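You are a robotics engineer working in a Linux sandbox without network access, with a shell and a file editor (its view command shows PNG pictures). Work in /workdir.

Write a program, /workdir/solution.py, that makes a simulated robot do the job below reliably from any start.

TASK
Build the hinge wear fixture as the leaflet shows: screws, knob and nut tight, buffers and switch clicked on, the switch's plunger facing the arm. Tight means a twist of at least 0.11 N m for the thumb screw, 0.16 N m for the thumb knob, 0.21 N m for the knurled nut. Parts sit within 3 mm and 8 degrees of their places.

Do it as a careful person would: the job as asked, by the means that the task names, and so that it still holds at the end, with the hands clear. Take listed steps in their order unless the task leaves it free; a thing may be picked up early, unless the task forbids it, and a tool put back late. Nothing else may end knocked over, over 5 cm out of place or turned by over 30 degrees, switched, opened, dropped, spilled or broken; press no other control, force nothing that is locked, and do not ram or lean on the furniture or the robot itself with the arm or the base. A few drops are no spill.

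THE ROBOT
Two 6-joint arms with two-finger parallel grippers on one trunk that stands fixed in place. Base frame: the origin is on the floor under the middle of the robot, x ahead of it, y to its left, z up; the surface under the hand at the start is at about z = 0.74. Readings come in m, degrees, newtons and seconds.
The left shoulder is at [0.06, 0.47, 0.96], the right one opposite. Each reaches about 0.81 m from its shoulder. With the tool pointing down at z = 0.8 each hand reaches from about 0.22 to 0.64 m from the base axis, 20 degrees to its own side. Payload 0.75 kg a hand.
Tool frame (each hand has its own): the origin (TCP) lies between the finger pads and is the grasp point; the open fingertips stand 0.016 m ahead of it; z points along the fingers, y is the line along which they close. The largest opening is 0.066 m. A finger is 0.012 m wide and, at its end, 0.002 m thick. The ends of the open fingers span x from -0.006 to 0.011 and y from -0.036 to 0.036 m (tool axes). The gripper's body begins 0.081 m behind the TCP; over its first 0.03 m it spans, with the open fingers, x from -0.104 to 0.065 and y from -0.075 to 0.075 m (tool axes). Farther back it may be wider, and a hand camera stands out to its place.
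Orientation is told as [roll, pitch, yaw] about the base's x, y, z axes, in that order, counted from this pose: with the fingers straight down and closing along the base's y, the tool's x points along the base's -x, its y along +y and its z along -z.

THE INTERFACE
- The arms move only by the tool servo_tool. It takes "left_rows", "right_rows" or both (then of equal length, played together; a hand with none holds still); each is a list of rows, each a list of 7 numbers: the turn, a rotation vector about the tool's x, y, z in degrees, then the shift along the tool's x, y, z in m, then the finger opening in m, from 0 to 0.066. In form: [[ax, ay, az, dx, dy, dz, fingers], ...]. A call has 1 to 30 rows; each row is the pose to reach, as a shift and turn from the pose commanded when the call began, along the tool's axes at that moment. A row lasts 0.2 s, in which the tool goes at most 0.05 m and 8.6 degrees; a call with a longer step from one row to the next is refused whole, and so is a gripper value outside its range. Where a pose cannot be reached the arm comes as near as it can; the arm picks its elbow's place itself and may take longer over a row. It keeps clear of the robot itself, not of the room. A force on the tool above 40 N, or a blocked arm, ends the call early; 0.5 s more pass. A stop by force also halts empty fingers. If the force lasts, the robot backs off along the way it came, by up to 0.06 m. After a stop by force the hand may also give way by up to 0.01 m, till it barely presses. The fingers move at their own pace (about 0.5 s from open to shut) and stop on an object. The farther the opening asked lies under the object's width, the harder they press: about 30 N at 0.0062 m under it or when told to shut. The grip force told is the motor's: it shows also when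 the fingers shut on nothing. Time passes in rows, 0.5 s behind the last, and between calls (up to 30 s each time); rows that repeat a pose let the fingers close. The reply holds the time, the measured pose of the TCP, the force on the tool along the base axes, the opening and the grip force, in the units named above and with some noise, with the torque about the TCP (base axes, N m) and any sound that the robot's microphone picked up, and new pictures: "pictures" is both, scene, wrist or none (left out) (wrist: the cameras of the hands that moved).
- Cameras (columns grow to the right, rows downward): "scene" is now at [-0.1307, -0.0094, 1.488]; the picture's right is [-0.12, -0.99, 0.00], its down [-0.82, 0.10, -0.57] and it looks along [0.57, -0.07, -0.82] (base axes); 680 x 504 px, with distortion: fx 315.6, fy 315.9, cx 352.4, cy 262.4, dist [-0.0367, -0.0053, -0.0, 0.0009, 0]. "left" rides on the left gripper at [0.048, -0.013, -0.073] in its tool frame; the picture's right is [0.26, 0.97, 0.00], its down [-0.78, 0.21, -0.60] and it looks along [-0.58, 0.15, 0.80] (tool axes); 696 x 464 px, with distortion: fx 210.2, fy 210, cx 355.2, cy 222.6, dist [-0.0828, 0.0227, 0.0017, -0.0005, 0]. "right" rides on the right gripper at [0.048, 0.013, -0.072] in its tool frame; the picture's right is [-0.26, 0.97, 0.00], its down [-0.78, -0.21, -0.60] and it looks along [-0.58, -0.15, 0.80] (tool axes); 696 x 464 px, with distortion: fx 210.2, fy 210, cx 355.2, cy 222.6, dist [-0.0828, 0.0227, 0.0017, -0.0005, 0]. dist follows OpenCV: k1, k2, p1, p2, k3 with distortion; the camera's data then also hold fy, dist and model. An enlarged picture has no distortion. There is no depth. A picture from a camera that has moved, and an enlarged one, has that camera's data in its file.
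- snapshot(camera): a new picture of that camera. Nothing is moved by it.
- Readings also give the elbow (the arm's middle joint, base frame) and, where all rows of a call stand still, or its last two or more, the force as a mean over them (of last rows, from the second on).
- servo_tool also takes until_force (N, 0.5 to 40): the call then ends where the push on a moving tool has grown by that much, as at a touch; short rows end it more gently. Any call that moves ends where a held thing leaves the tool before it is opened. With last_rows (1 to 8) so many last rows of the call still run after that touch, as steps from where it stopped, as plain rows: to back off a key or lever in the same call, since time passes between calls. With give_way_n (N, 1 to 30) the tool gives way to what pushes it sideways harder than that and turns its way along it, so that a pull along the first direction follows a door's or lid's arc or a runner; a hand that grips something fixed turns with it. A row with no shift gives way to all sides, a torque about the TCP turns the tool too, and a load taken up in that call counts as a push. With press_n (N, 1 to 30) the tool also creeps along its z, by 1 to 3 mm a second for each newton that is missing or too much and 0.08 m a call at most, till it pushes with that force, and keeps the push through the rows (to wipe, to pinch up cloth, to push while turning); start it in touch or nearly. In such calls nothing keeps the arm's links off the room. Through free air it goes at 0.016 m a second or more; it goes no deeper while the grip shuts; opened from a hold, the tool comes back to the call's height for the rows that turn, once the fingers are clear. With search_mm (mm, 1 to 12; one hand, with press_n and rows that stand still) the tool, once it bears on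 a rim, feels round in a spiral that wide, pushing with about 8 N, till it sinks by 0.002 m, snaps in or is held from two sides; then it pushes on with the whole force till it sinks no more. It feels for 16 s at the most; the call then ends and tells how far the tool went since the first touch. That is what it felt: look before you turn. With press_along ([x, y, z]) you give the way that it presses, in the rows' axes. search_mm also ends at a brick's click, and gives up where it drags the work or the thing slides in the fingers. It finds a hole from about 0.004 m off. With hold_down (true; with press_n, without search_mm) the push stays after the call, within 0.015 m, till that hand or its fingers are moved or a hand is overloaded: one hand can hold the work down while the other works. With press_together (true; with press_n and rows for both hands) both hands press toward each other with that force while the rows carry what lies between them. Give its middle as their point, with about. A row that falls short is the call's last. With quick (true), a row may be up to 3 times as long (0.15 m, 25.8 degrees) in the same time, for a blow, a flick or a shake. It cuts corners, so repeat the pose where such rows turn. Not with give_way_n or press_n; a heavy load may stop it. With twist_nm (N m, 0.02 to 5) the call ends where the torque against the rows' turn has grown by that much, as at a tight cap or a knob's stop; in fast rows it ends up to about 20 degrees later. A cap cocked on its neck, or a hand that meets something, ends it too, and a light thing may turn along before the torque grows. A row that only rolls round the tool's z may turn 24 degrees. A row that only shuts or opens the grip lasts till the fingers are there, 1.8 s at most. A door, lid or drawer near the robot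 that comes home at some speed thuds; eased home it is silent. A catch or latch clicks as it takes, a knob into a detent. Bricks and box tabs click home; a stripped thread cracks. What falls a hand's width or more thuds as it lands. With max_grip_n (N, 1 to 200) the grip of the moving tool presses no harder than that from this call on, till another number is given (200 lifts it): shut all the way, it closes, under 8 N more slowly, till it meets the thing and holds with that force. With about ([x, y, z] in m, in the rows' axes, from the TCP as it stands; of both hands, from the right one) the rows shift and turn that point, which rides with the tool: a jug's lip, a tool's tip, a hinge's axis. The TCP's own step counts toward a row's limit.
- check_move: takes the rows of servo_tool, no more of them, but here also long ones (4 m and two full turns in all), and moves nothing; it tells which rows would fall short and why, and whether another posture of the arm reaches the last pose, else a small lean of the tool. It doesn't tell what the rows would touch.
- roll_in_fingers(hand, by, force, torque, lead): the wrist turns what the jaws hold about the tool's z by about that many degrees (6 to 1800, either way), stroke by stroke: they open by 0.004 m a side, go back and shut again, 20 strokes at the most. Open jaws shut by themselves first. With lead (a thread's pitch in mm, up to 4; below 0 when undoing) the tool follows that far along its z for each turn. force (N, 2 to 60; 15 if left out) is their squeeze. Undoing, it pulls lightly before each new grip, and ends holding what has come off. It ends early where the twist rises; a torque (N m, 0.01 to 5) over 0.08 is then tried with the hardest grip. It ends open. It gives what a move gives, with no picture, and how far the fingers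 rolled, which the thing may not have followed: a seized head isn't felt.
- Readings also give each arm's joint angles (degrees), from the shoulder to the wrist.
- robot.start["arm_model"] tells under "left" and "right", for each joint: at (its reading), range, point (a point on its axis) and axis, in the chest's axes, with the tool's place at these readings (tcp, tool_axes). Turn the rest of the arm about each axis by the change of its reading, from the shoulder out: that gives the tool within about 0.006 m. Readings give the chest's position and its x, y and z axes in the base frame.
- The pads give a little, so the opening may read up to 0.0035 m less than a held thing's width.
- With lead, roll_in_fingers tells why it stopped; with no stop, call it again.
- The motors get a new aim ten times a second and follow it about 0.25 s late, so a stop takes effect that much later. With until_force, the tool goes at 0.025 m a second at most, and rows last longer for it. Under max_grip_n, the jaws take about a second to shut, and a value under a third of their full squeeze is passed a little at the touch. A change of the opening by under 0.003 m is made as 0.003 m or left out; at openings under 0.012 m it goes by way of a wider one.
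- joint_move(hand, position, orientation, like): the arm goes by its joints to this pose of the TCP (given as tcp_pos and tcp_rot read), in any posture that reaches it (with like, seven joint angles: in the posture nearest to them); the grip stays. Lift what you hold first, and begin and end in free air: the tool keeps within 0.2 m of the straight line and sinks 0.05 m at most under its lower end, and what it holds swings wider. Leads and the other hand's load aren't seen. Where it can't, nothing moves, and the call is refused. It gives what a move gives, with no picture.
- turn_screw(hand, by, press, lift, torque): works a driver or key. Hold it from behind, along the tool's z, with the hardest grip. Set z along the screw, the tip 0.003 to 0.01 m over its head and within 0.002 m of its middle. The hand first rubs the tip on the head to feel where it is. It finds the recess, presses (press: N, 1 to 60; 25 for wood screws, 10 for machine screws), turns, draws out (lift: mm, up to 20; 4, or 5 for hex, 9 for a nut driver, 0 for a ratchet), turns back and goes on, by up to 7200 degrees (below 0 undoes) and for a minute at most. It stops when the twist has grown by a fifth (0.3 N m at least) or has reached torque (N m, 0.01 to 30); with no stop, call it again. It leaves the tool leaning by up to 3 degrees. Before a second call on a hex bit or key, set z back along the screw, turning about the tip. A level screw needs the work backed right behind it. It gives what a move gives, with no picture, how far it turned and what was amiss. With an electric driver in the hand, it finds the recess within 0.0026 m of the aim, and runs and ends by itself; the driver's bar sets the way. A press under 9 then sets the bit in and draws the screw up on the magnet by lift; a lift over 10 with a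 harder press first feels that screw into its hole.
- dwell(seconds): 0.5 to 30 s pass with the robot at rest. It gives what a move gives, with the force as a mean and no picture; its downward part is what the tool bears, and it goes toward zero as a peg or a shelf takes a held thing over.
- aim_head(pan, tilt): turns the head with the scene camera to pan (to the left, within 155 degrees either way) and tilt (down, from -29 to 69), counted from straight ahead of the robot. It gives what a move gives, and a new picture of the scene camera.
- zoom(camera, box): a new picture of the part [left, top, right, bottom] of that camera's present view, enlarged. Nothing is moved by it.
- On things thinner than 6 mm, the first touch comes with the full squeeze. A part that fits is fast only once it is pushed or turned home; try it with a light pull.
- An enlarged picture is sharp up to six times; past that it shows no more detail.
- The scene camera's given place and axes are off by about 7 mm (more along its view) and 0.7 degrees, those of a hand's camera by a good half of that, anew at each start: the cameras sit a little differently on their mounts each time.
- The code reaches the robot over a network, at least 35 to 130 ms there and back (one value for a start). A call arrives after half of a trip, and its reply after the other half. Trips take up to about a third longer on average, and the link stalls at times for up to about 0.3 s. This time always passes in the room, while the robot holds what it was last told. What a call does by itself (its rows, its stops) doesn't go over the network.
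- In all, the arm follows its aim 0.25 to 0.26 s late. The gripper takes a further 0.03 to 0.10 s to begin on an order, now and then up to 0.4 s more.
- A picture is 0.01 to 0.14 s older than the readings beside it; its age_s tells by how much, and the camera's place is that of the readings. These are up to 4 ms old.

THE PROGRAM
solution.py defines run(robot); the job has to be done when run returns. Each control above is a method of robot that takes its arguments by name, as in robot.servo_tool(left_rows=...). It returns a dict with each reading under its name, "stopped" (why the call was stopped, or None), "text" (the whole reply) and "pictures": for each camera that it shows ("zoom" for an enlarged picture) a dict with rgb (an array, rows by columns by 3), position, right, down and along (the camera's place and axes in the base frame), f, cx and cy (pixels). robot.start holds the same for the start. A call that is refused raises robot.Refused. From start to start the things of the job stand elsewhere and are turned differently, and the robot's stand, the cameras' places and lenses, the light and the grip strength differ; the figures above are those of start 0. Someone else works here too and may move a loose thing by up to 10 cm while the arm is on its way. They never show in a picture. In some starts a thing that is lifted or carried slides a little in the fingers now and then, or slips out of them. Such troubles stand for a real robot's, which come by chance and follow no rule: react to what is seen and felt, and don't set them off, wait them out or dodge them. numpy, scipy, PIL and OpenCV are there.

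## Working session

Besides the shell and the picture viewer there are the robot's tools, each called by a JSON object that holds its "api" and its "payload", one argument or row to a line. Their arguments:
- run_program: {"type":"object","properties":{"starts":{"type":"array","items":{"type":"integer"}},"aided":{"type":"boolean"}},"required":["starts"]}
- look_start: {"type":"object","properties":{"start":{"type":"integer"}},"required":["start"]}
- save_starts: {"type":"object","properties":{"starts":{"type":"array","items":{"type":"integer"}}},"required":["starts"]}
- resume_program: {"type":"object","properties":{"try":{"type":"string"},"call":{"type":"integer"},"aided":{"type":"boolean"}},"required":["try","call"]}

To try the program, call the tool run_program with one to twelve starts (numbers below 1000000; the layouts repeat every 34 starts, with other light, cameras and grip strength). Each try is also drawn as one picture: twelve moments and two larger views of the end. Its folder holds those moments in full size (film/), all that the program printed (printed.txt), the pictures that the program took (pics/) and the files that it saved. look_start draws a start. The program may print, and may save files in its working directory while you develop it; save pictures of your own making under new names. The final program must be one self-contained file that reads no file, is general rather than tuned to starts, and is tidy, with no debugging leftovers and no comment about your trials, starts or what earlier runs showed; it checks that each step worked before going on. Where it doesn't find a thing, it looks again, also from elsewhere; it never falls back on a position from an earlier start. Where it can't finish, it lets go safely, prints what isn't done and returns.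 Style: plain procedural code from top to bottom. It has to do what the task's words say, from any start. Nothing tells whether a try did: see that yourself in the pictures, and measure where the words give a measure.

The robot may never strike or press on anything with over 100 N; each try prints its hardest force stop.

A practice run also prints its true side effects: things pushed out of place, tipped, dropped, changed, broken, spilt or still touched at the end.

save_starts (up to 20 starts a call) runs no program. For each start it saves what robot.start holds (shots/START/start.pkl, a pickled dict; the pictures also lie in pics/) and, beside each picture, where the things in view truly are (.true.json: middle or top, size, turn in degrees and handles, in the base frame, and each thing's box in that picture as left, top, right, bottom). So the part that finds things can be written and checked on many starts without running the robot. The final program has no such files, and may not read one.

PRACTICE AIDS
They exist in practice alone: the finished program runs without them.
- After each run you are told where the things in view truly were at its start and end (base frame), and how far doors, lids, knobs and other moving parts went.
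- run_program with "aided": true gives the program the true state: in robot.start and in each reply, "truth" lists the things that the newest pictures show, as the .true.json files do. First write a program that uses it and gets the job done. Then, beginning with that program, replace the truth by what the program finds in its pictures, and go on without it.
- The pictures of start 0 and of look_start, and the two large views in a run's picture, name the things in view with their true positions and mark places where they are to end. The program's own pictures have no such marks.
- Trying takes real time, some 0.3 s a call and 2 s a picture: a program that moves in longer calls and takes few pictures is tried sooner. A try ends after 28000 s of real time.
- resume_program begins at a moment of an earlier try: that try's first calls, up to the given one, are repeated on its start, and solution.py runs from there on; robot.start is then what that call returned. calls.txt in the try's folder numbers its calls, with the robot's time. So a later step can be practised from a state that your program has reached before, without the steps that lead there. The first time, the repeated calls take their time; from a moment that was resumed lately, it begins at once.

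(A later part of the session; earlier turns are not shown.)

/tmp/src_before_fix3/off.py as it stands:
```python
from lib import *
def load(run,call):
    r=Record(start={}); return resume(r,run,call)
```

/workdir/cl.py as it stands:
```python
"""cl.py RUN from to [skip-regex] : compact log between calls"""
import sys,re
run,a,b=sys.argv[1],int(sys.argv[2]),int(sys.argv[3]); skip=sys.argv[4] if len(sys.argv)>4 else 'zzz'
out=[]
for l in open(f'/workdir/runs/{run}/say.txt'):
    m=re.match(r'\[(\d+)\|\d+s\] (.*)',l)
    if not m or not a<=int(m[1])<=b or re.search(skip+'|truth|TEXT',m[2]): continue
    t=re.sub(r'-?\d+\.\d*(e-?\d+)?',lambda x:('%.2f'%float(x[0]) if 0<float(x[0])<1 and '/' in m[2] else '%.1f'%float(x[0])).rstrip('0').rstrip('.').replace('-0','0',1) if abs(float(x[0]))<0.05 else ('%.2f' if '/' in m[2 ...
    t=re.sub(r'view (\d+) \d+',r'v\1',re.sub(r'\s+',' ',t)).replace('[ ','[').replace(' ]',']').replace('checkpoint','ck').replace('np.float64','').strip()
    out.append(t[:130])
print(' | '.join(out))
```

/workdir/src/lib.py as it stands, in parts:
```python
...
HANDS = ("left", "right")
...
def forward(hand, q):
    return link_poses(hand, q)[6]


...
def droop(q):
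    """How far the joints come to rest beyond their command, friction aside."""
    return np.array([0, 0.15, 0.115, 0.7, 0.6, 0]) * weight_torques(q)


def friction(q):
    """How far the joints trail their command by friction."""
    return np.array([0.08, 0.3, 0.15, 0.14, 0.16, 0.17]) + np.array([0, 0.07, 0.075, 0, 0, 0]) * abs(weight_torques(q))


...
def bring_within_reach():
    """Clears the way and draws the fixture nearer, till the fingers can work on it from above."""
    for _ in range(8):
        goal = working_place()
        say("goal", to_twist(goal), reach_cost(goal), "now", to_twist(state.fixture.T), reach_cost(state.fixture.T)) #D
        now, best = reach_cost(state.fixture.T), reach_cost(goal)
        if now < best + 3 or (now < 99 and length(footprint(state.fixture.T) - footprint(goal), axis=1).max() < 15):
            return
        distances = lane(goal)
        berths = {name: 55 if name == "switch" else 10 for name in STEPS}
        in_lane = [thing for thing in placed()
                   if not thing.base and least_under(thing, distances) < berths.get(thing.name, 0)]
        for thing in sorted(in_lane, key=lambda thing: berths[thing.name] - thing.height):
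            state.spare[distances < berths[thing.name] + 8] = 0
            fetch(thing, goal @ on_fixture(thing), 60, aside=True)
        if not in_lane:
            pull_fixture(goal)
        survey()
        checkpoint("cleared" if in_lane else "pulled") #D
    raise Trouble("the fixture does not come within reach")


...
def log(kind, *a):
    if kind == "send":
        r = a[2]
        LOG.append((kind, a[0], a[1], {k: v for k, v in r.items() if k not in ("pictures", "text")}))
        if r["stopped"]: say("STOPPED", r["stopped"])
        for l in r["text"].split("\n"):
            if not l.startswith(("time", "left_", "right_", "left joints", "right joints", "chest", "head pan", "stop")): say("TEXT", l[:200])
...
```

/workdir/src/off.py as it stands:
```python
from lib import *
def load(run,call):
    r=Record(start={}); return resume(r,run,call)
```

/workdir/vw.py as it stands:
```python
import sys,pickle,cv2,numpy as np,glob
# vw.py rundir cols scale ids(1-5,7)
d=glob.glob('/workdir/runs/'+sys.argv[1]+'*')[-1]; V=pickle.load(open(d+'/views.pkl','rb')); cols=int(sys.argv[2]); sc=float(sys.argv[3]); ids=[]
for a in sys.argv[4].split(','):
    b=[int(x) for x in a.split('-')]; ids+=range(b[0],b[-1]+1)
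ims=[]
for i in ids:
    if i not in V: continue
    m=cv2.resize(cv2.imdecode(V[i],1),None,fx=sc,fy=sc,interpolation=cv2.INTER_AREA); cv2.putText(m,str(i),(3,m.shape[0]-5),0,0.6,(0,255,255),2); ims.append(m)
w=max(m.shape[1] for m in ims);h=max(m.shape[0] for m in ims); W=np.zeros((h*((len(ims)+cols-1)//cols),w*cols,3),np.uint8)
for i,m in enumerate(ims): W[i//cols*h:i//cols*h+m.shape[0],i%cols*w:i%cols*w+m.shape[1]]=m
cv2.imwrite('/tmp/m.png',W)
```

```bash
cd /workdir; for s in 4 6 10 11 14 17; do echo "== $s"; grep -E "check (door arm|bush) \[|stir|press [0-9]|SETBACK|put bush|mounted bush|base \[" runs/037_start$s/say.txt | awk '/check door arm/{f=1} f{print} /mounted bush/{exit}' | sed -E 's/\|[0-9]+s\]//; s/ +/ /g; s/([0-9]\.[0-9])[0-9]+/\1/g; s/False//; s/checkpoint//' | tr '\n' ';' | cut -c1-2600; echo; done
```

```text
== 4
[830 check door arm [ 0.1 0.1 0.4 -0.7 -2.3 1.5];[848 base [-0.0 0.7 0.5] strain 1.1;[883 base [-0.0 0.5 0.1] strain 0.7;[914 base [0.3 0.2 2.6] strain 2.3;[949 base [0.2 0.1 2.9 ] strain 2.5;[980 SETBACK the bush does not go on;[1012 base [0.1 0.7 0.8] strain 1.2;[1051 check bush [ 2.3 -0.8 -0. -0.2 0.5 9.2 ];[1051  put bush 1051;[1065 stir [0.1 1.6] [9.2, -10.8, -4.2];[1066 stir [ 0.3 -2.4] [-16.1, 19.5, 7.6];[1067 stir [-0.0 -0.4] [7.8, -12.1, -2.9];[1068 stir [-1.2 -2.7] [-3.2, 7.0, -6.1];[1074 check bush [-0.0 0.5 0.0 -0.8 -0.2 8.6];[1090 press 4 [-0.8 0.0 1.0] [-0.3, 0.5, 5.0] ;[1091 press 8 [-0.9 0.0 0.7] [3.1, 5.8, 10.8] ;[1092 press 12 [-0.6 -0.0 0.7] [-2.2, -3.6, 14.4] ;[1093 press 16 [-0.4 -0.1 0.7] [6.4, 8.8, 20.1] ;[1094 press 20 [-0.7 -0.0 0.7] [-6.0, -8.9, 20.0] ;[1095 press 24 [-0.3 -0.1 0.5] [6.7, 10.2, 28.6] ;[1096 press 28 [-0.2 -0.1 0.6] [5.3, 5.6, 32.6] ;[1097 press 32 [ 0. -0.2 0.4] [5.6, 8.1, 36.4] ;[1098 press 36 [-0.3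 -0.3 0.5] [2.0, 0.5, 38.0] ;[1102 check bush [ 0.0 -0.3 -0. -1.0 1.2 8.8];[1108 check bush [-0.1 0.4 0.0 -1.2 0.2 9.2];[1112 check bush [-0.3 -0.1 -0.0 -0.5 0.6 9.2];[1112 SETBACK the bush does not sit on its seat;[1139 stir [-0.2 1.2] [10.5, -17.7, -3.0];[1140 stir [ 0.5 -0.4] [-19.4, 27.8, 6.2];[1141 stir [ 0.4 -0.5] [8.2, -20.6, -1.6];[1147 check bush [-0.1 0.5 0.0 -0.9 0.0 9.0];[1158 press 4 [ 1.2 -0.3 1.9 ] [-0.4, -1.1, 10.0] ;[1159 press 8 [ 1.3 -0.2 1.8] [0.6, -0.3, 11.5] ;[1160 press 12 [ 1.1 -0.5 1.9] [1.9, 1.8, 14.6] ;[1161 press 16 [ 1.1 -0.6 1.8] [4.3, 6.0, 20.0] ;[1162 press 20 [ 1.3 -0.8 2.0] [2.4, 1.4, 26.2] ;[1163 press 24 [ 1.3 -1.1 1.9] [0.3, -4.3, 23.6] ;[1164 press 28 [ 1.3 -1.3 1.8] [2.6, 0.2, 30.6] ;[1165 press 32 [ 1.3 -1.3 1.8] [1.5, -1.4, 35.3] ;[1166 press 36 [ 1.1 -1.6 2.1] [3.7, 1.3, 39.0] ;[1170 check bush [-0.2 -0.6 -0.0 -0.7 -0.3 8.8];[1174 check bush [ 0.2 -1.4 -0. -0.0 0.3 9.0];[1178 check bush [ 0.6 -0.7 0.0 -1.0 0.7 9.2];[1178 SETBACK the bush does not sit on its seat;[1204 stir [ 0.1 -0.2] [-21.9, 26.8, 8.2];[1205 stir [-0.3 0.5] [11.2, -17.2, -2.1];[1206 stir [ 0.3 -0.4] [-14.9, 22.9, 5.5];[1212 check bush [ 0.0 0.4 0.0 -1.3 -0.2 8.8 ];[1223 press 4 [0.9 0.4 1.4] [-4.9, -5.1, 6.5] ;[1224 press 8 [ 0.7 -0.2 1.6] [-3.2, -4.3, 10.5] ;[1225 press 12 [ 0.8 -0.2 1.5] [3.2, 5.7, 15.7] ;[1226 press 16 [ 0.7 -0.4 1.4] [-2.1, -2.1, 17.3] ;[1227 press 20 [ 0.6 -0.5 1.5] [-4.5, -3.8, 20.7] ;[1228 press 24 [ 0.7 -0.5 1.4] [4.3, 4.6, 26.6] ;[1229 press 28 [ 0.9 -0.4 1.3] [6.8, 7.9, 32.3] ;[1230 press 32 [ 0.8 -0.6 1.3] [-1.7, -1.6, 32.6] ;[1231 press 36 [ 0.8 -0.7 1.4] [-0.9, -1.9, 35.4] ;[123

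== 6
[658 check door arm [ 0.0 -0.7 0.2 0.4 -1.9 -0.9];[673 base [-0. -0.2 0.7] strain 0.7;[709 check bush [ 0.8 0.9 -0.0 -0.2 0.6 9.4];[709  put bush 709;[716 stir [ 1.6 -0.6] [-15.8, -13.5, 1.9];[717 stir [-0.7 0.9] [15.2, 14.1, -5.6];[718 stir [-0.9 -1.4] [4.2, 8.1, -8.4];[724 check bush [-0.2 2.3 -0.0 -0.7 -0.1 9.0];[737 press 4 [-0.2 0.5 0.6] [-8.6, 8.3, 5.7] ;[738 press 8 [-0.2 0.7 0.6] [-1.8, 2.8, 12.5] ;[739 press 12 [0.0 0.6 0.6 ] [-3.2, 2.8, 16.2] ;[740 press 16 [-0.0 0.4 0.4] [-7.0, 8.1, 17.9] ;[741 press 20 [0.0 0.6 0.7] [5.4, -4.8, 27.9] ;[742 press 24 [0.0 0.7 0.7] [8.4, -8.2, 29.7] ;[743 press 28 [0.0 0.6 0.8] [5.0, -4.4, 33.1] ;[744 press 32 [0.0 0.6 0.9] [0.5, -0.7, 34.0] ;[745 press 36 [0.0 0.6 1. ] [-4.0, 4.6, 37.1] ;[749 check bush [ 0.3 0.5 0.0 -0.7 -0.2 9.3];[753 check bush [ 0.1 0.2 -0.0 -0.6 0.2 9.6];[757 check bush [-0. -0. -0.1 -0.6 0.0 9.5];[757 SETBACK the bush does not sit on its seat;[778 stir [1.0 2.6] [-17.7, -15.2, 3.8];[779 stir [-2.2 1.2] [22.3, 22.0, -6.3];[780 stir [-1.6 0.7] [-14.9, -11.4, 2.1];[781 stir [-1.9 4.3] [10.7, 9.4, 0.9];[782 stir [-2.0 0.7] [15.3, 24.4, -6.0];[783 stir [-0.8 4.5] [-12.1, -15.5, 2.4];[784 stir [-2.0 0.6] [21.3, 27.1, -8.1];[785 stir [1.6 3.9] [-15.9, -16.7, 4.7];[786 stir [-2.2 0.9 ] [22.5, 24.7, -7.9];[787 stir [0.9 1.7] [-16.2, -12.9, 3.7];[788 stir [-2.2 1.1] [18.1, 16.8, -5.0];[789 stir [-1.8 0.3] [-9.6, -5.2, 0.7];[795 check bush [ 0.1 0.4 0.0 -0.2 -0.0 -1.5];[795  mounted bush 795;

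== 10
[631 check door arm [ 0.1 -0.1 -0.1 0.5 1.7 0.9];[651 base [-0.8 -0.7 0.3] strain 1.7;[681 check bush [-2.3 1.2 -0.0 -1.0 -0.2 9.5 ];[681  put bush 681;[688 stir [-2.0 -2.7] [19.7, 21.8, -5.0];[689 stir [1.7 4.0] [-4.2, -3.9, 3.2];[690 stir [-2.1 -0.4] [24.1, 23.2, -7.9];[691 stir [-0.3 0.7] [-16.4, -15.3, 5.6];[692 stir [-1.5 0.3] [16.8, 15.0, -7.1];[698 check bush [-0.9 -0.6 -0.0 -0.2 -0.1 7.5];[713 press 4 [ 0.0 0.2 -0.0] [-7.4, 8.6, 5.7] ;[714 press 8 [ 0.2 0.7 -0.2] [5.9, -6.6, 14.8] ;[715 press 12 [ 0.0 0.8 -2.2] [7.9, -7.7, 15.8] ;[716 press 16 [ 0.1 0.6 -2.5] [-6.7, 8.5, 18.9] ;[717 press 20 [-0.0 0.8 -3.3] [6.4, -5.5, 22.4] ;[718 press 24 [ 0.2 0.9 -6.5] [9.2, -9.2, 26.6] ;[719 press 28 [ 0.5 1.6 -7.1] [4.7, -5.1, 32.4] ;[725 check bush [ 0.1 0.2 0.0 -0.7 0.0 -0.6];[725  mounted bush 725;

== 11
[746 check door arm [-0.0 -0.3 -0.5 1.2 0.8 1.9];[761 base [-0.0 -0.7 0.1] strain 1.1;[789 check bush [-1.6 1.2 -0.0 -0.0 -0.4 10.2];[789  put bush 789;[803 stir [2.0 3.3] [-14.2, -14.1, 0.9];[804 stir [-2.1 -0.9] [24.4, 23.9, -9.7];[805 stir [0.5 0.2] [-15.7, -14.0, 3.7];[806 stir [-2.8 -0.6] [20.9, 17.2, -6.2];[807 stir [-1.8 -0.9] [-11.3, -8.5, -0.2];[808 stir [-1.9 2.7] [0.7, -2.3, 0.6];[809 stir [-2.3 -0.9] [18.1, 22.5, -7.5];[810 stir [-0.0 2.8] [-13.0, -16.3, -0.3];[811 stir [-2.4 -1.0] [23.3, 24.6, -10.2];[812 stir [0.7 1.9] [-16.3, -15.1, 4.2];[813 stir [-2.6 -0.9] [22.9, 20.5, -7.4];[814 stir [ 0.6 -0.7 ] [-14.9, -11.5, 2.8];[820 check bush [ 0.1 0.4 -0.0 -0.3 0.0 -0.8];[820  mounted bush 820;

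== 14
[695 check door arm [-0.0 0.1 0.2 0.0 -1.4 2.0];[709 base [0.3 1.2 0.8] strain 1.9;[739 check bush [ 2.5 -0.8 -0. -0.6 0.4 8.9];[739  put bush 739;[749 stir [-0.9 -2.9] [-8.2, 11.7, 0.9];[750 stir [-0.2 0.4] [6.2, -13.2, -3.8];[751 stir [-2.4 0.0] [10.0, -6.4, -5.8];[752 stir [-1.1 -0.7] [-17.4, 13.1, 2.9];[758 check bush [-0.0 0.0 0.0 -1.0 -0. -1.2];[758  mounted bush 758;

== 17
[636 check door arm [-0.2 0.0 0.1 1.1 -0.3 1.4];[651 base [-0.9 -0.5 -1.2] strain 1.9;[675 check bush [-0.5 1.9 0.1 -0.5 0.1 10.6];[675  put bush 675;[682 stir [ 1.7 -1.5] [-11.3, 11.4, 2.3];[683 stir [-1.0 3.0] [16.1, -18.4, -7.7];[684 stir [ 1.6 -0.1] [-17.0, 22.0, 5.2];[685 stir [-0.2 3.6] [12.4, -19.5, -6.1];[686 stir [ 0.1 -0.1] [-13.8, 20.8, 4.2];[687 stir [1.8 3.3] [8.7, -14.2, -5.9];[688 stir [-1.5 0.1] [-5.6, 11.5, -3.8];[689 stir [1.5 0.1] [-13.3, 11.0, 2.5];[690 stir [-1.8 1.9] [14.8, -14.6, -6.5];[691 stir [ 1.5 -0.1] [-18.0, 19.5, 6.4];[692 stir [-1.2 3.7] [14.6, -18.1, -7.3];[693 stir [ 1.6 -0.3 ] [-14.6, 21.4, 4.8];[699 check bush [-0.3 0.1 0.0 -0.1 0.5 2.5];[706 press 4 [-0.2 -0.1 -0.3] [-4.7, 5.6, 8.1] ;[707 press 8 [-0.3 -0.2 -0.3 ] [-2.8, 4.7, 11.4] ;[708 press 12 [-0.3 -0.5 -0.4] [-3.4, 4.4, 14.5] ;[709 press 16 [-0.3 -0.3 -0.5 ] [3.7, -5.5, 22.6] ;[710 press 20 [-0.3 -0.3 -0.3] [2.1, -1.2, 23.8] ;[711 press 24 [-0.3 -0.3 -0.4] [0.0, 1.8, 26.0] ;[712 press 28 [-0.3 -0.4 -0.4] [1.7, -0.6, 31.8] ;[713 press 32 [-0.3 -0.4 -0.6] [0.5, -1.2, 34.5] ;[714 press 36 [-0.1 -0.2 -0.7] [2.8, -2.5, 39.1] ;[718 check bush [-0.1 -0.4 0.0 -0.5 -0.2 1.0];[718  mounted bush 718;
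```

```bash
cd /workdir; grep -E "view [0-9]+ [0-9]+ (check|spot|hold) (bush|door)" runs/037_start4/say.txt | sed -E 's/\|[0-9]+s\]//' | tr '\n' ';'; echo; python cl.py 037_start4 836 885 'v[0-9]'
```

```text
[71 view 24 71 spot door arm 0.98/433;[73 view 25 73 spot door arm 0.98/414;[84 view 26 84 hold door arm 0.98/321;[86 view 27 86 hold door arm 0.98/318;[754 view 108 754 spot door arm 0.97/425;[756 view 109 756 spot door arm 0.97/404;[769 view 110 769 hold door arm 0.98/315;[772 view 111 772 hold door arm 0.94/317;[803 view 114 803 hold door arm 0.93/319;[830 view 118 830 check door arm 0.99/388;[832 view 119 832 spot bush 0.98/220;[834 view 120 834 spot bush 0.92/308;[843 view 121 843 hold bush 0.47/273;[846 view 122 846 hold bush 0.61/274;[881 view 125 881 hold bush 0.58/274;[912 view 128 912 hold bush 0.52/279;[947 view 131 947 hold bush 0.60/280;[1000 view 135 1000 spot bush 0.96/222;[1002 view 136 1002 spot bush 0.88/313;[1007 view 137 1007 hold bush 0.67/280;[1010 view 138 1010 hold bush 0.63/279;[1051 view 142 1051 check bush 0.97/176;[1074 view 144 1074 check bush 0.94/159;[1078 view 145 1078 spot bush 0.88/196;[1102 view 147 1102 check bush 0.94/173;[1108 view 149 1108 check bush 0.90/213;[1112 view 151 1112 check bush 0.94/213;[1147 view 154 1147 check bush 0.93/164;[1150 view 155 1150 spot bush 0.93/218;[1170 view 157 1170 check bush 0.90/190;[1174 view 159 1174 check bush 0.93/211;[1178 view 161 1178 check bush 0.90/201;[1212 view 164 1212 check bush 0.89/168;[1215 view 165 1215 spot bush 0.97/229;[1235 view 167 1235 check bush 0.98/194;[1239 view 169 1239 check bush 0.94/199;[1245 view 171 1245 check bush 0.96/206;
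settle [3.1 0.4 0.1] | settle [-0.7 1.6 -3.1] | settle [0.3 0.6 -1.6] | slipped? 0.5 0.5 | v121 hold bush 0.47/273 | hold gap 22.8 turn [0 -0.8 0] shift [-0.3 0.1 0.2] | ck fetched bush 843 | lookout 0 40 from vertical 25.0 cost 3.7 | slipped? 0.6 0.6 | v122 hold bush 0.61/274 | hold gap 22.8 turn [0.1 -0.1 -0.1] shift [0 0 -0.1] | v123 seat fixture 0.99/230 | fixture [-0.2 -0.5 -0.5] [-0.1 -0.1 0] | v124 seat bracket 0.73/173 | base [0 0.7 0.5] strain 1.1 | settle [5.3 -1.0 3.3] | settle [3.3 0.7 -0.5] | settle [2.0 -0.9 6.3] | settle [1.3 -0.9 6.3] | settle [0.2 -1.4 5.4] | down 56 [0.4 -1.6 62.5] [9.3, -11.7, 1.8] | down 57.5 [-1.0 -0.1 62.2] [3.6, -5.1, 0.3] | down 57.2 [0 -1.2 63.6] [9.9, -10.3, 1.8] | down 58.6 [0.6 0.3 64.0] [7.9, -10.4, 1.2] | down 59.0 [-1.2 1.2 59.6] [9.7, -13.0, 0.2] | down 51.0 [-0.2 0 56.1] [11.3, -15.2, 1.4] | down 51.1 [-0.1 0.3 50.8] [4.3, -6.7, 3.6] | down 43.1 [0.7 -0.7 50.1] [7.9, -9.2, 2.0] | down 45.1 [0 0.2 48.9] [5.7, -8.5, -0.4] | down 37.1 [0.1 0.2 42.2] [7.4, -9.8, -0.6] | down 37.2 [-0.3 -0.6 44.5] [3.4, -4.0, 3.3] | down 39.5 [0.7 -0.4 47.3] [-6.1, 8.0, 1.3] | lookout 0 40 from vertical 25.0 cost 3.7 | slipped? 0.6 0.6 | v125 hold bush 0.58/274 | hold gap 22.8 turn [0 1.3 -0.1] shift [-0.1 0 0.1] | v126 seat fixture 0.99/231 | fixture [-0.5 0.3 -0.2] [-0.1 0 -0.1] | v127 seat bracket 0.77/270 | base [0 0.5 0.2] strain 0.7 | settle [4.4 -1.4 3.8]
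```

```bash
cd /workdir; cat > /tmp/fr.py <<'E'
import sys,pickle,numpy as np,glob
sys.path.insert(0,'/workdir/src')
from lib import *
for run in sorted(glob.glob('/workdir/runs/037_*')):
  L=pickle.load(open(f'{run}/log.pkl','rb'))
  for hand in HANDS:
    S=[e for e in L if e[0]=='send' and hand in e[1]]
    c=np.array([e[1][hand][0] for e in S]); q=np.array([e[1][hand][1] for e in S])
    dq=np.diff(q,axis=0); r=(c-q)[1:]; q=q[1:]
    z=forward(hand,q)[:,2,3]; ff=np.array([abs(e[3][hand+'_finger_force']) for e in S])[1:]
    out=[]
    for j in (0,1,2,4):
        k=(abs(dq[:,j])>0.5)&(abs(dq[:,j])<8)&(ff<5)&(abs(r[:,j]+droop(q)[:,j])<3)
        if k.sum()<15: continue
        A=np.c_[-droop(q)[k,j]+(j==0),np.sign(dq[k,j])*friction(q)[k,j]]
        x=np.linalg.lstsq(A,r[k,j],rcond=None)[0]
        m=lambda e: 1.48*np.median(abs(e))
        out.append(f"j{j+1} n{k.sum()} a{x[0]:.2f} b{x[1]:.2f} sd {m(r[k,j]-A@[j>0,1]):.2f}>{m(r[k,j]-A@x):.2f}")
    print(run[-7:],hand[0],' | '.join(out))
E
python /tmp/fr.py
```

```text
start10 l j2 n107 a0.94 b0.91 sd 0.17>0.17 | j3 n95 a0.66 b0.08 sd 0.53>0.40 | j5 n145 a0.78 b0.32 sd 0.29>0.32
start10 r j2 n63 a0.99 b0.94 sd 0.20>0.21 | j3 n58 a0.73 b0.69 sd 0.33>0.34 | j5 n83 a1.67 b0.66 sd 0.27>0.27
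start11 l j2 n101 a0.99 b0.97 sd 0.16>0.15 | j3 n68 a0.89 b0.46 sd 0.46>0.30 | j5 n127 a0.23 b1.07 sd 0.30>0.28
start11 r j2 n62 a0.80 b1.05 sd 0.40>0.37 | j3 n91 a2.31 b0.56 sd 0.90>0.35 | j5 n147 a-1.15 b0.43 sd 0.36>0.36
start12 l j2 n39 a1.13 b0.95 sd 0.30>0.25 | j3 n15 a0.45 b0.50 sd 0.44>0.47 | j5 n36 a-0.75 b0.88 sd 0.29>0.31
start12 r j2 n61 a0.79 b0.93 sd 0.39>0.25 | j3 n62 a3.13 b0.60 sd 1.23>0.69 | j5 n153 a16.45 b-0.10 sd 0.66>0.49
start14 l j2 n107 a1.02 b0.93 sd 0.24>0.24 | j3 n108 a-0.07 b0.36 sd 0.73>0.67 | j5 n164 a0.04 b0.93 sd 0.49>0.50
start14 r j2 n67 a0.88 b0.81 sd 0.27>0.23 | j3 n56 a1.41 b0.50 sd 0.57>0.38 | j5 n92 a-0.00 b0.24 sd 0.34>0.32
start15 l j2 n31 a0.66 b0.99 sd 0.51>0.48 | j3 n29 a2.45 b0.51 sd 1.14>0.94 | j5 n41 a8.03 b0.62 sd 0.79>0.82
start15 r 
start17 l j2 n113 a0.99 b1.00 sd 0.11>0.10 | j3 n62 a0.94 b0.75 sd 0.31>0.27 | j5 n109 a-0.13 b1.20 sd 0.30>0.28
start17 r j2 n44 a1.00 b0.99 sd 0.14>0.14 | j3 n32 a1.01 b0.72 sd 0.28>0.23 | j5 n51 a-0.78 b1.07 sd 0.23>0.24
_start4 l j2 n95 a1.27 b1.09 sd 0.45>0.36 | j3 n73 a-1.03 b0.17 sd 1.02>0.68 | j5 n115 a-0.29 b1.04 sd 0.43>0.43
_start4 r j2 n63 a0.96 b0.90 sd 0.16>0.14 | j3 n72 a1.10 b0.48 sd 0.41>0.28 | j5 n100 a0.71 b0.45 sd 0.25>0.24
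_start6 l j2 n92 a1.04 b0.89 sd 0.23>0.15 | j3 n78 a0.71 b0.27 sd 0.45>0.30 | j5 n139 a-0.68 b1.08 sd 0.30>0.26
_start6 r j2 n80 a0.82 b0.83 sd 0.22>0.22 | j3 n57 a2.33 b0.71 sd 0.81>0.46 | j5 n94 a-4.73 b0.54 sd 0.53>0.41
```

```bash
cd /workdir; cat > /tmp/dr.py <<'E'
import sys,pickle,numpy as np,glob
sys.path.insert(0,'/workdir/src')
from lib import *
for run,hand in zip(sys.argv[1::2],sys.argv[2::2]):
    L=pickle.load(open(f'/workdir/runs/{run}/log.pkl','rb'))
    S=[e for e in L if e[0]=='send' and hand in e[1]]
    c=np.array([e[1][hand][0] for e in S]); q=np.array([e[1][hand][1] for e in S]); t=np.array([e[3]['time'] for e in S])
    dq=np.diff(q,axis=0,prepend=q[:1]); r=c-q+droop(q)-np.clip(dq/0.3,-1,1)*friction(q)*[1,1,.6,1,.7,1]
    cuts=[0]+[i+1 for i,e in enumerate(S) if e[3]['stopped']]+[len(S)]
    print(run,hand)
    for a,b in zip(cuts,cuts[1:]):
        n=max(1,(b-a)//45)
        for ch in np.array_split(np.arange(a,b),n):
            if len(ch): print('  t',int(t[ch[0]]),'n',len(ch),'res',np.median(r[ch],0).round(1),'q',np.median(q[ch],0).round()[:5])
        print('  stop',(S[b-1][3]['stopped'] or '')[30:70])
E
python /tmp/dr.py 037_start12 right 037_start4 left 037_start11 right
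```

```text
037_start12 right
  t 8 n 49 res [0.  0.1 0.1 0.  0.1 0. ] q [37. 49. 62. 15. 58.]
  t 269 n 48 res [ 0.1  0.1  0.   0.1 -0.1  0. ] q [51. 46. 66. -0. 69.]
  t 545 n 48 res [ 0.1  0.1  0.   0.  -0.1  0.1] q [51. 46. 66. -0. 69.]
  stop  the torque grew by the amount asked; th
  t 659 n 47 res [-0.1  0.3 -0.9  0.1  0.4  0.2] q [48. 52. 54. -0. 75.]
  t 793 n 47 res [-0.1  0.4 -1.   0.1  0.3  0.2] q [48. 53. 54. -0. 75.]
  t 870 n 46 res [-0.   0.5 -0.9  0.1  0.2  0.2] q [48. 52. 55. -0. 75.]
  t 949 n 46 res [-0.1  0.5 -1.2  0.1  0.5  0.2] q [48. 53. 54. -0. 75.]
  t 1027 n 46 res [-0.   0.5 -1.1  0.1  0.5  0.2] q [48. 52. 54. -0. 75.]
  t 1085 n 46 res [-0.1  0.4 -1.   0.1  0.5  0.1] q [48. 52. 55. -0. 75.]
  stop  the torque grew by the amount asked; th
  t 1161 n 17 res [ 0.   0.1 -0.2  0.1 -0.2  0.1] q [48. 53. 54. -0. 75.]
  stop 
037_start4 left
  t 4 n 47 res [ 0.   0.   0.1 -0.  -0.1 -0.1] q [-42.  45.  60.  -2.  58.]
  t 282 n 47 res [ 0.  -0.   0.3 -0.   0.  -0. ] q [-31.  40.  78.  -3.  56.]
  t 459 n 47 res [ 0.  -0.1  0.1 -0.1 -0.2 -0. ] q [-48.  53.  45.  -7.  76.]
  t 581 n 47 res [-0.  -0.1  0.3 -0.  -0.1 -0. ] q [-70.  59.  55.  61.  65.]
  t 940 n 47 res [-0.3 -0.9  1.8 -0.1 -0.6  0. ] q [-56.  51.  47.   5.  75.]
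  t 1322 n 46 res [-0.4 -1.   1.3 -0.  -0.5  0.1] q [-55.  53.  44.   2.  78.]
  t 1403 n 46 res [-0.4 -0.9  1.5 -0.2 -0.4  0.2] q [-55.  51.  51.   2.  70.]
  t 1478 n 46 res [-0.2 -1.3  1.  -0.1 -0.3  0.3] q [-48.  38.  67.  -2.  75.]
  t 1548 n 46 res [-0.2 -1.2  1.4 -0.2 -0.4  0.3] q [-53.  47.  50.  -2.  73.]
  t 1624 n 46 res [-0.3 -1.3  1.8 -0.2 -0.6  0.2] q [-53.  46.  50.  -2.  73.]
  t 1689 n 46 res [-0.3 -1.3  1.6 -0.2 -0.4  0.2] q [-53.  43.  55.  -3.  67.]
  t 1754 n 46 res [-0.1 -1.1  1.4 -0.2 -0.3  0.4] q [-51.  45.  55. -11.  68.]
  t 1853 n 46 res [-0.2 -0.7  1.4 -0.1 -0.3  0.3] q [-48.  38.  74. -10.  61.]
  t 2020 n 46 res [-0.1 -1.1  1.9 -0.  -0.9  0.2] q [-51.  50.  55.   9.  88.]
  stop 
037_start11 right
  t 8 n 45 res [ 0.   0.   0.1  0.   0.  -0. ] q [37. 34. 94.  5. 54.]
  t 315 n 45 res [-0.1  0.3 -0.7 -0.3  0.3  0.1] q [45. 50. 55. 12. 66.]
  t 1782 n 45 res [-0.2  0.5 -0.6 -0.3  0.2 -0.1] q [42. 42. 61.  6. 78.]
  t 1853 n 45 res [-0.2  0.8 -1.1 -0.4  0.4 -0.1] q [42. 43. 59.  6. 75.]
  t 1924 n 45 res [-0.2  0.7 -0.7 -0.2  0.2 -0.2] q [43. 41. 61.  5. 77.]
  t 1998 n 45 res [-0.3  0.6 -0.7 -0.2  0.3 -0.1] q [43. 41. 62.  5. 76.]
  t 2082 n 45 res [-0.2  0.6 -0.6 -0.1  0.2 -0. ] q [43. 41. 62.  5. 76.]
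  stop : the torque grew by the amount asked; t
  t 2179 n 61 res [-0.   0.1  0.   0.  -0.   0.1] q [45. 52. 49. -7. 69.]
  t 2293 n 60 res [-0.1  0.   0.1  0.  -0.1 -0.1] q [36. 43. 63.  5. 65.]
  stop 
```

```bash
cd /workdir; cat > /tmp/dr2.py <<'E'
import sys,pickle,numpy as np,glob
sys.path.insert(0,'/workdir/src')
from lib import *
run,hand,a,b=sys.argv[1],sys.argv[2],float(sys.argv[3]),float(sys.argv[4])
L=pickle.load(open(f'/workdir/runs/{run}/log.pkl','rb'))
S=[e for e in L if e[0]=='send' and hand in e[1]]
c=np.array([e[1][hand][0] for e in S]); q=np.array([e[1][hand][1] for e in S]); t=np.array([e[3]['time'] for e in S])
dq=np.diff(q,axis=0,prepend=q[:1]); r=c-q+droop(q)-np.clip(dq/0.3,-1,1)*friction(q)*[1,1,.6,1,.7,1]
for i in np.flatnonzero((t>a)&(t<b)): print(int(t[i]),' '.join('%.1f'%x for x in r[i]),'|',' '.join('%.0f'%x for x in c[i]),(S[i][3]['stopped'] or '')[:9])
E
python /tmp/dr2.py 037_start12 right 640 790 | head -24; echo; python /tmp/dr2.py 037_start4 left 900 1322 | head -60
```

```text
643 0.0 0.1 -0.0 0.0 -0.3 0.2 | 51 45 66 -0 69 20 
645 0.0 0.1 0.1 -0.1 0.2 -0.3 | 51 45 66 -0 69 -65 
647 0.0 0.1 0.1 -0.0 -0.3 -0.0 | 51 45 66 -0 69 -65 
650 0.1 0.0 0.1 0.2 -0.0 0.4 | 51 45 66 -0 69 20 
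653 0.1 0.1 0.0 -0.0 -0.2 -0.1 | 51 45 66 -0 69 -65 
654 0.1 0.2 -0.1 -0.0 -0.2 0.2 | 51 45 66 -0 69 -65 
656 0.0 0.1 0.0 0.1 -0.2 60.4 | 51 45 66 -0 69 20 stopped i
659 0.0 -0.0 0.1 0.2 -0.4 -0.0 | 51 45 66 -0 69 -65 
660 0.0 -0.0 0.1 0.2 -0.3 -0.4 | 51 45 66 -0 69 -65 
661 0.0 -0.0 0.1 0.2 -0.3 1.3 | 51 45 66 -0 69 -61 
663 0.0 0.0 0.1 0.1 -0.3 0.0 | 51 45 66 -0 69 -65 
664 0.0 0.0 0.1 0.1 -0.3 -0.1 | 51 45 66 -0 69 -65 
665 0.0 0.0 0.1 0.1 -0.3 1.5 | 51 45 66 -0 69 -61 
667 0.0 0.0 0.1 0.1 -0.3 0.1 | 51 45 66 -0 69 -61 
669 -0.0 -0.2 0.2 0.0 -0.2 -0.1 | 51 41 63 -0 75 -61 
670 0.0 -0.9 -0.1 0.2 -0.0 0.0 | 51 41 63 -0 75 -61 
678 0.1 0.2 0.1 0.0 -0.0 0.2 | -7 -23 114 0 88 -7 
733 -0.1 0.4 -1.4 0.2 0.6 -0.0 | 48 44 51 -0 79 -115 
734 -0.2 0.8 -1.8 0.3 1.0 0.3 | 48 50 51 -0 80 -115 
736 -0.4 0.4 -1.2 0.2 0.4 0.3 | 48 51 52 -0 78 -115 
737 -0.4 0.5 -1.2 0.1 0.8 0.1 | 48 51 52 -0 78 -115 
739 -0.3 0.2 -1.3 0.1 0.4 0.1 | 48 52 53 -0 76 -115 
740 -0.3 0.3 -1.0 -0.1 0.4 0.4 | 48 53 53 -0 75 -115 
741 -0.3 -0.8 -1.1 -0.1 0.3 0.2 | 48 51 52 -0 77 -115 

902 -0.0 0.1 -0.4 -0.2 -0.1 0.3 | 6 26 113 27 57 31 
903 -0.1 0.2 -0.1 0.1 -0.3 0.1 | 4 26 112 30 59 44 
905 -0.1 0.1 0.3 0.1 -0.3 -0.0 | 4 29 113 31 56 42 
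906 0.0 -0.2 0.2 0.1 -0.8 0.1 | 4 30 113 31 55 41 
908 0.2 -0.1 0.2 -0.2 -0.8 0.4 | 4 33 112 32 53 39 
909 0.0 0.5 0.1 0.1 -0.8 0.1 | 4 33 112 32 53 39 
911 0.0 0.1 0.1 0.1 -0.4 0.0 | 4 26 112 30 59 43 
919 -0.1 -0.3 0.4 -0.1 -0.1 -0.2 | -71 58 49 62 68 -99 
920 -0.2 0.1 0.3 0.0 0.1 -0.4 | -71 58 49 62 68 -99 
921 -0.3 -0.4 0.9 -0.0 -0.1 0.1 | -71 59 50 62 67 -100 
924 -0.1 -0.3 0.8 -0.1 -0.3 -0.0 | -70 62 50 63 65 -102 
925 -0.1 -0.3 0.5 0.1 -0.5 -0.3 | -70 63 50 64 65 -103 
927 -0.2 -1.3 1.3 0.2 -0.4 -1.0 | -70 60 49 63 65 -102 
929 -0.2 0.0 0.7 -0.1 -0.2 -0.2 | -70 62 49 63 65 -103 
930 -0.3 -1.1 1.2 -0.2 -0.3 -0.4 | -70 60 50 63 65 -103 
932 -0.3 0.5 0.5 -0.0 -0.1 -0.3 | -70 62 50 64 65 -103 
933 -0.4 -1.1 1.2 -0.1 -0.1 -0.5 | -70 60 50 63 65 -103 
935 -0.3 -0.5 0.9 0.1 -0.3 -0.5 | -70 63 50 64 65 -104 
937 -0.4 -0.5 1.3 0.4 -0.3 -0.8 | -70 60 50 63 65 -102 
939 -0.4 -0.3 0.6 -0.4 0.1 0.1 | -70 63 50 63 65 -103 
940 -0.3 -0.5 0.7 -0.3 -0.3 -0.5 | -70 64 49 63 65 -104 
942 -0.2 -0.2 1.5 -0.1 -0.8 -0.6 | -70 65 49 64 64 -104 
943 -0.0 -0.4 0.5 0.3 -0.2 -0.5 | -70 64 48 64 65 -103 
944 -0.3 -0.2 0.9 0.2 -0.1 -0.9 | -70 64 48 64 65 -103 
947 -0.1 -0.5 0.8 -0.2 -0.3 -0.2 | -69 56 48 61 68 -97 
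948 -0.1 -0.2 0.3 -0.2 -0.0 -0.0 | -69 56 48 61 68 -97 
956 0.4 -0.1 0.2 -0.0 0.2 0.6 | 7 -23 114 -0 88 7 
1258 0.0 -0.1 0.2 -0.3 -0.1 0.8 | -2 17 119 12 45 -102 
1259 -0.0 -0.1 0.3 -0.2 0.0 0.5 | -2 20 119 13 42 -103 
1261 -0.0 -0.2 0.6 0.2 -0.4 0.3 | -2 21 119 13 41 -104 
1262 0.0 -0.2 0.6 0.2 -0.4 -0.1 | -2 24 119 14 38 -105 
1264 0.0 0.6 0.5 -0.0 0.0 0.3 | -2 24 119 14 38 -105 
1266 0.0 -0.2 0.1 0.1 -0.0 0.1 | -2 17 118 12 44 -103 
1271 -0.1 -0.7 1.0 -0.0 -0.7 0.0 | -56 50 32 4 89 -44 
1272 -0.2 -0.4 0.7 0.0 -0.2 0.1 | -56 48 36 4 86 -45 
1275 -0.3 0.1 1.0 0.1 -0.1 0.2 | -56 49 41 4 81 -45 
1276 -0.4 -0.8 2.8 0.1 -1.7 0.1 | -56 49 43 5 79 -45 
1277 -0.3 -2.1 2.8 -0.2 -1.1 0.2 | -56 48 42 4 80 -45 
1279 -0.4 -1.6 2.2 -0.0 -1.0 -0.1 | -56 48 44 4 79 -46 
1280 -0.5 -2.0 2.0 -0.0 -0.9 -0.1 | -56 48 43 4 80 -46 
1281 -0.4 -1.6 1.9 0.0 -0.8 -0.1 | -56 48 44 5 78 -46 
1282 -0.4 -0.8 1.2 -0.0 0.0 0.2 | -56 47 43 4 80 -46 
1283 -0.4 -1.5 1.8 0.0 -0.8 0.0 | -56 48 44 5 78 -46 
1285 -0.4 -1.4 1.9 0.1 -0.8 -0.1 | -56 48 46 5 77 -46 
1286 -0.4 -0.5 0.6 -0.0 -0.0 0.3 | -56 47 45 5 79 -46 
1287 -0.4 -1.2 1.4 -0.1 -0.6 0.0 | -56 48 46 5 77 -46 
1289 -0.4 -1.0 2.0 -0.1 -0.7 -0.2 | -56 49 47 5 76 -46 
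1291 -0.3 -2.2 2.0 -0.3 -1.0 0.3 | -56 49 48 5 74 -46 
1293 -0.4 0.9 2.0 -0.2 -1.1 -0.2 | -56 49 49 5 73 -46 
1294 -0.4 -1.5 2.3 -0.3 -0.7 0.1 | -56 48 48 4 76 -46 
1296 -0.4 -0.9 2.0 -0.3 -0.8 -0.0 | -56 49 48 5 74 -46 
1297 -0.3 -1.6 2.1 -0.6 -0.3 0.4 | -56 48 48 4 75 -46 
1299 -0.3 -1.4 2.2 -0.2 -1.0 0.1 | -56 48 49 4 74 -46 
1300 -0.5 -1.5 1.6 -0.3 0.1 -0.0 | -56 47 48 4 75 -46 
1301 -0.5 -1.4 2.6 0.2 -1.1 -0.5 | -56 48 49 5 74 -47 
1302 -0.4 -1.4 2.3 -0.0 -0.8 0.0 | -56 48 47 5 76 -46 
1304 -0.2 -0.4 2.0 -0.4 -0.9 0.0 | -56 49 48 5 74 -46 
1306 -0.3 -2.0 2.4 -0.4 -0.4 0.4 | -56 47 48 4 76 -46 
1307 -0.4 -0.9 1.8 -0.1 -0.6 0.2 | -56 48 49 4 74 -46 
1309 -0.3 -0.3 1.9 -0.2 -0.8 -0.1 | -56 49 50 5 73 -46 
```

```bash
cd /workdir; python vw.py 037_start15 1 0.7 28,29; cat src/tv.py
```

```text
"""offline: the k-th top view of a run"""
from off import *
import replay, glob, os
def topview(run,k=0):
    d=f'/workdir/runs/{run}/pics/'
    fs=sorted(glob.glob(d+'*.png'),key=lambda f:int(os.path.basename(f).split('_')[0]))
    i=[i for i,f in enumerate(fs) if f.endswith('scene.png') and '/000_' not in f][k]
    p=replay.loadpic(fs[i]); Z=iter(fs[i+1:i+9])
    state.robot=Record(zoom=lambda **k:{"pictures":{"zoom":replay.loadpic(next(Z))}})
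    return top_view(make_view(p["rgb"],told_pose(p),p["f"],(p["cx"],p["cy"])),"scene")
def fresh():
    state.things=make_things(); state.fixture=state.things['fixture']; state.report=[]
def painted(numbers):
    pal=np.array([(220,210,180),(120,115,100),(200,200,255),(0,0,0),(30,60,140),(60,100,255),(0,150,0),(220,190,90),(255,255,0),(230,170,0),(160,110,60),(170,80,30),(255,130,0),(255,0,0),(160,0,200),(255,255,255),(255,0,255)],np.uint8)
    return pal[numbers]
```

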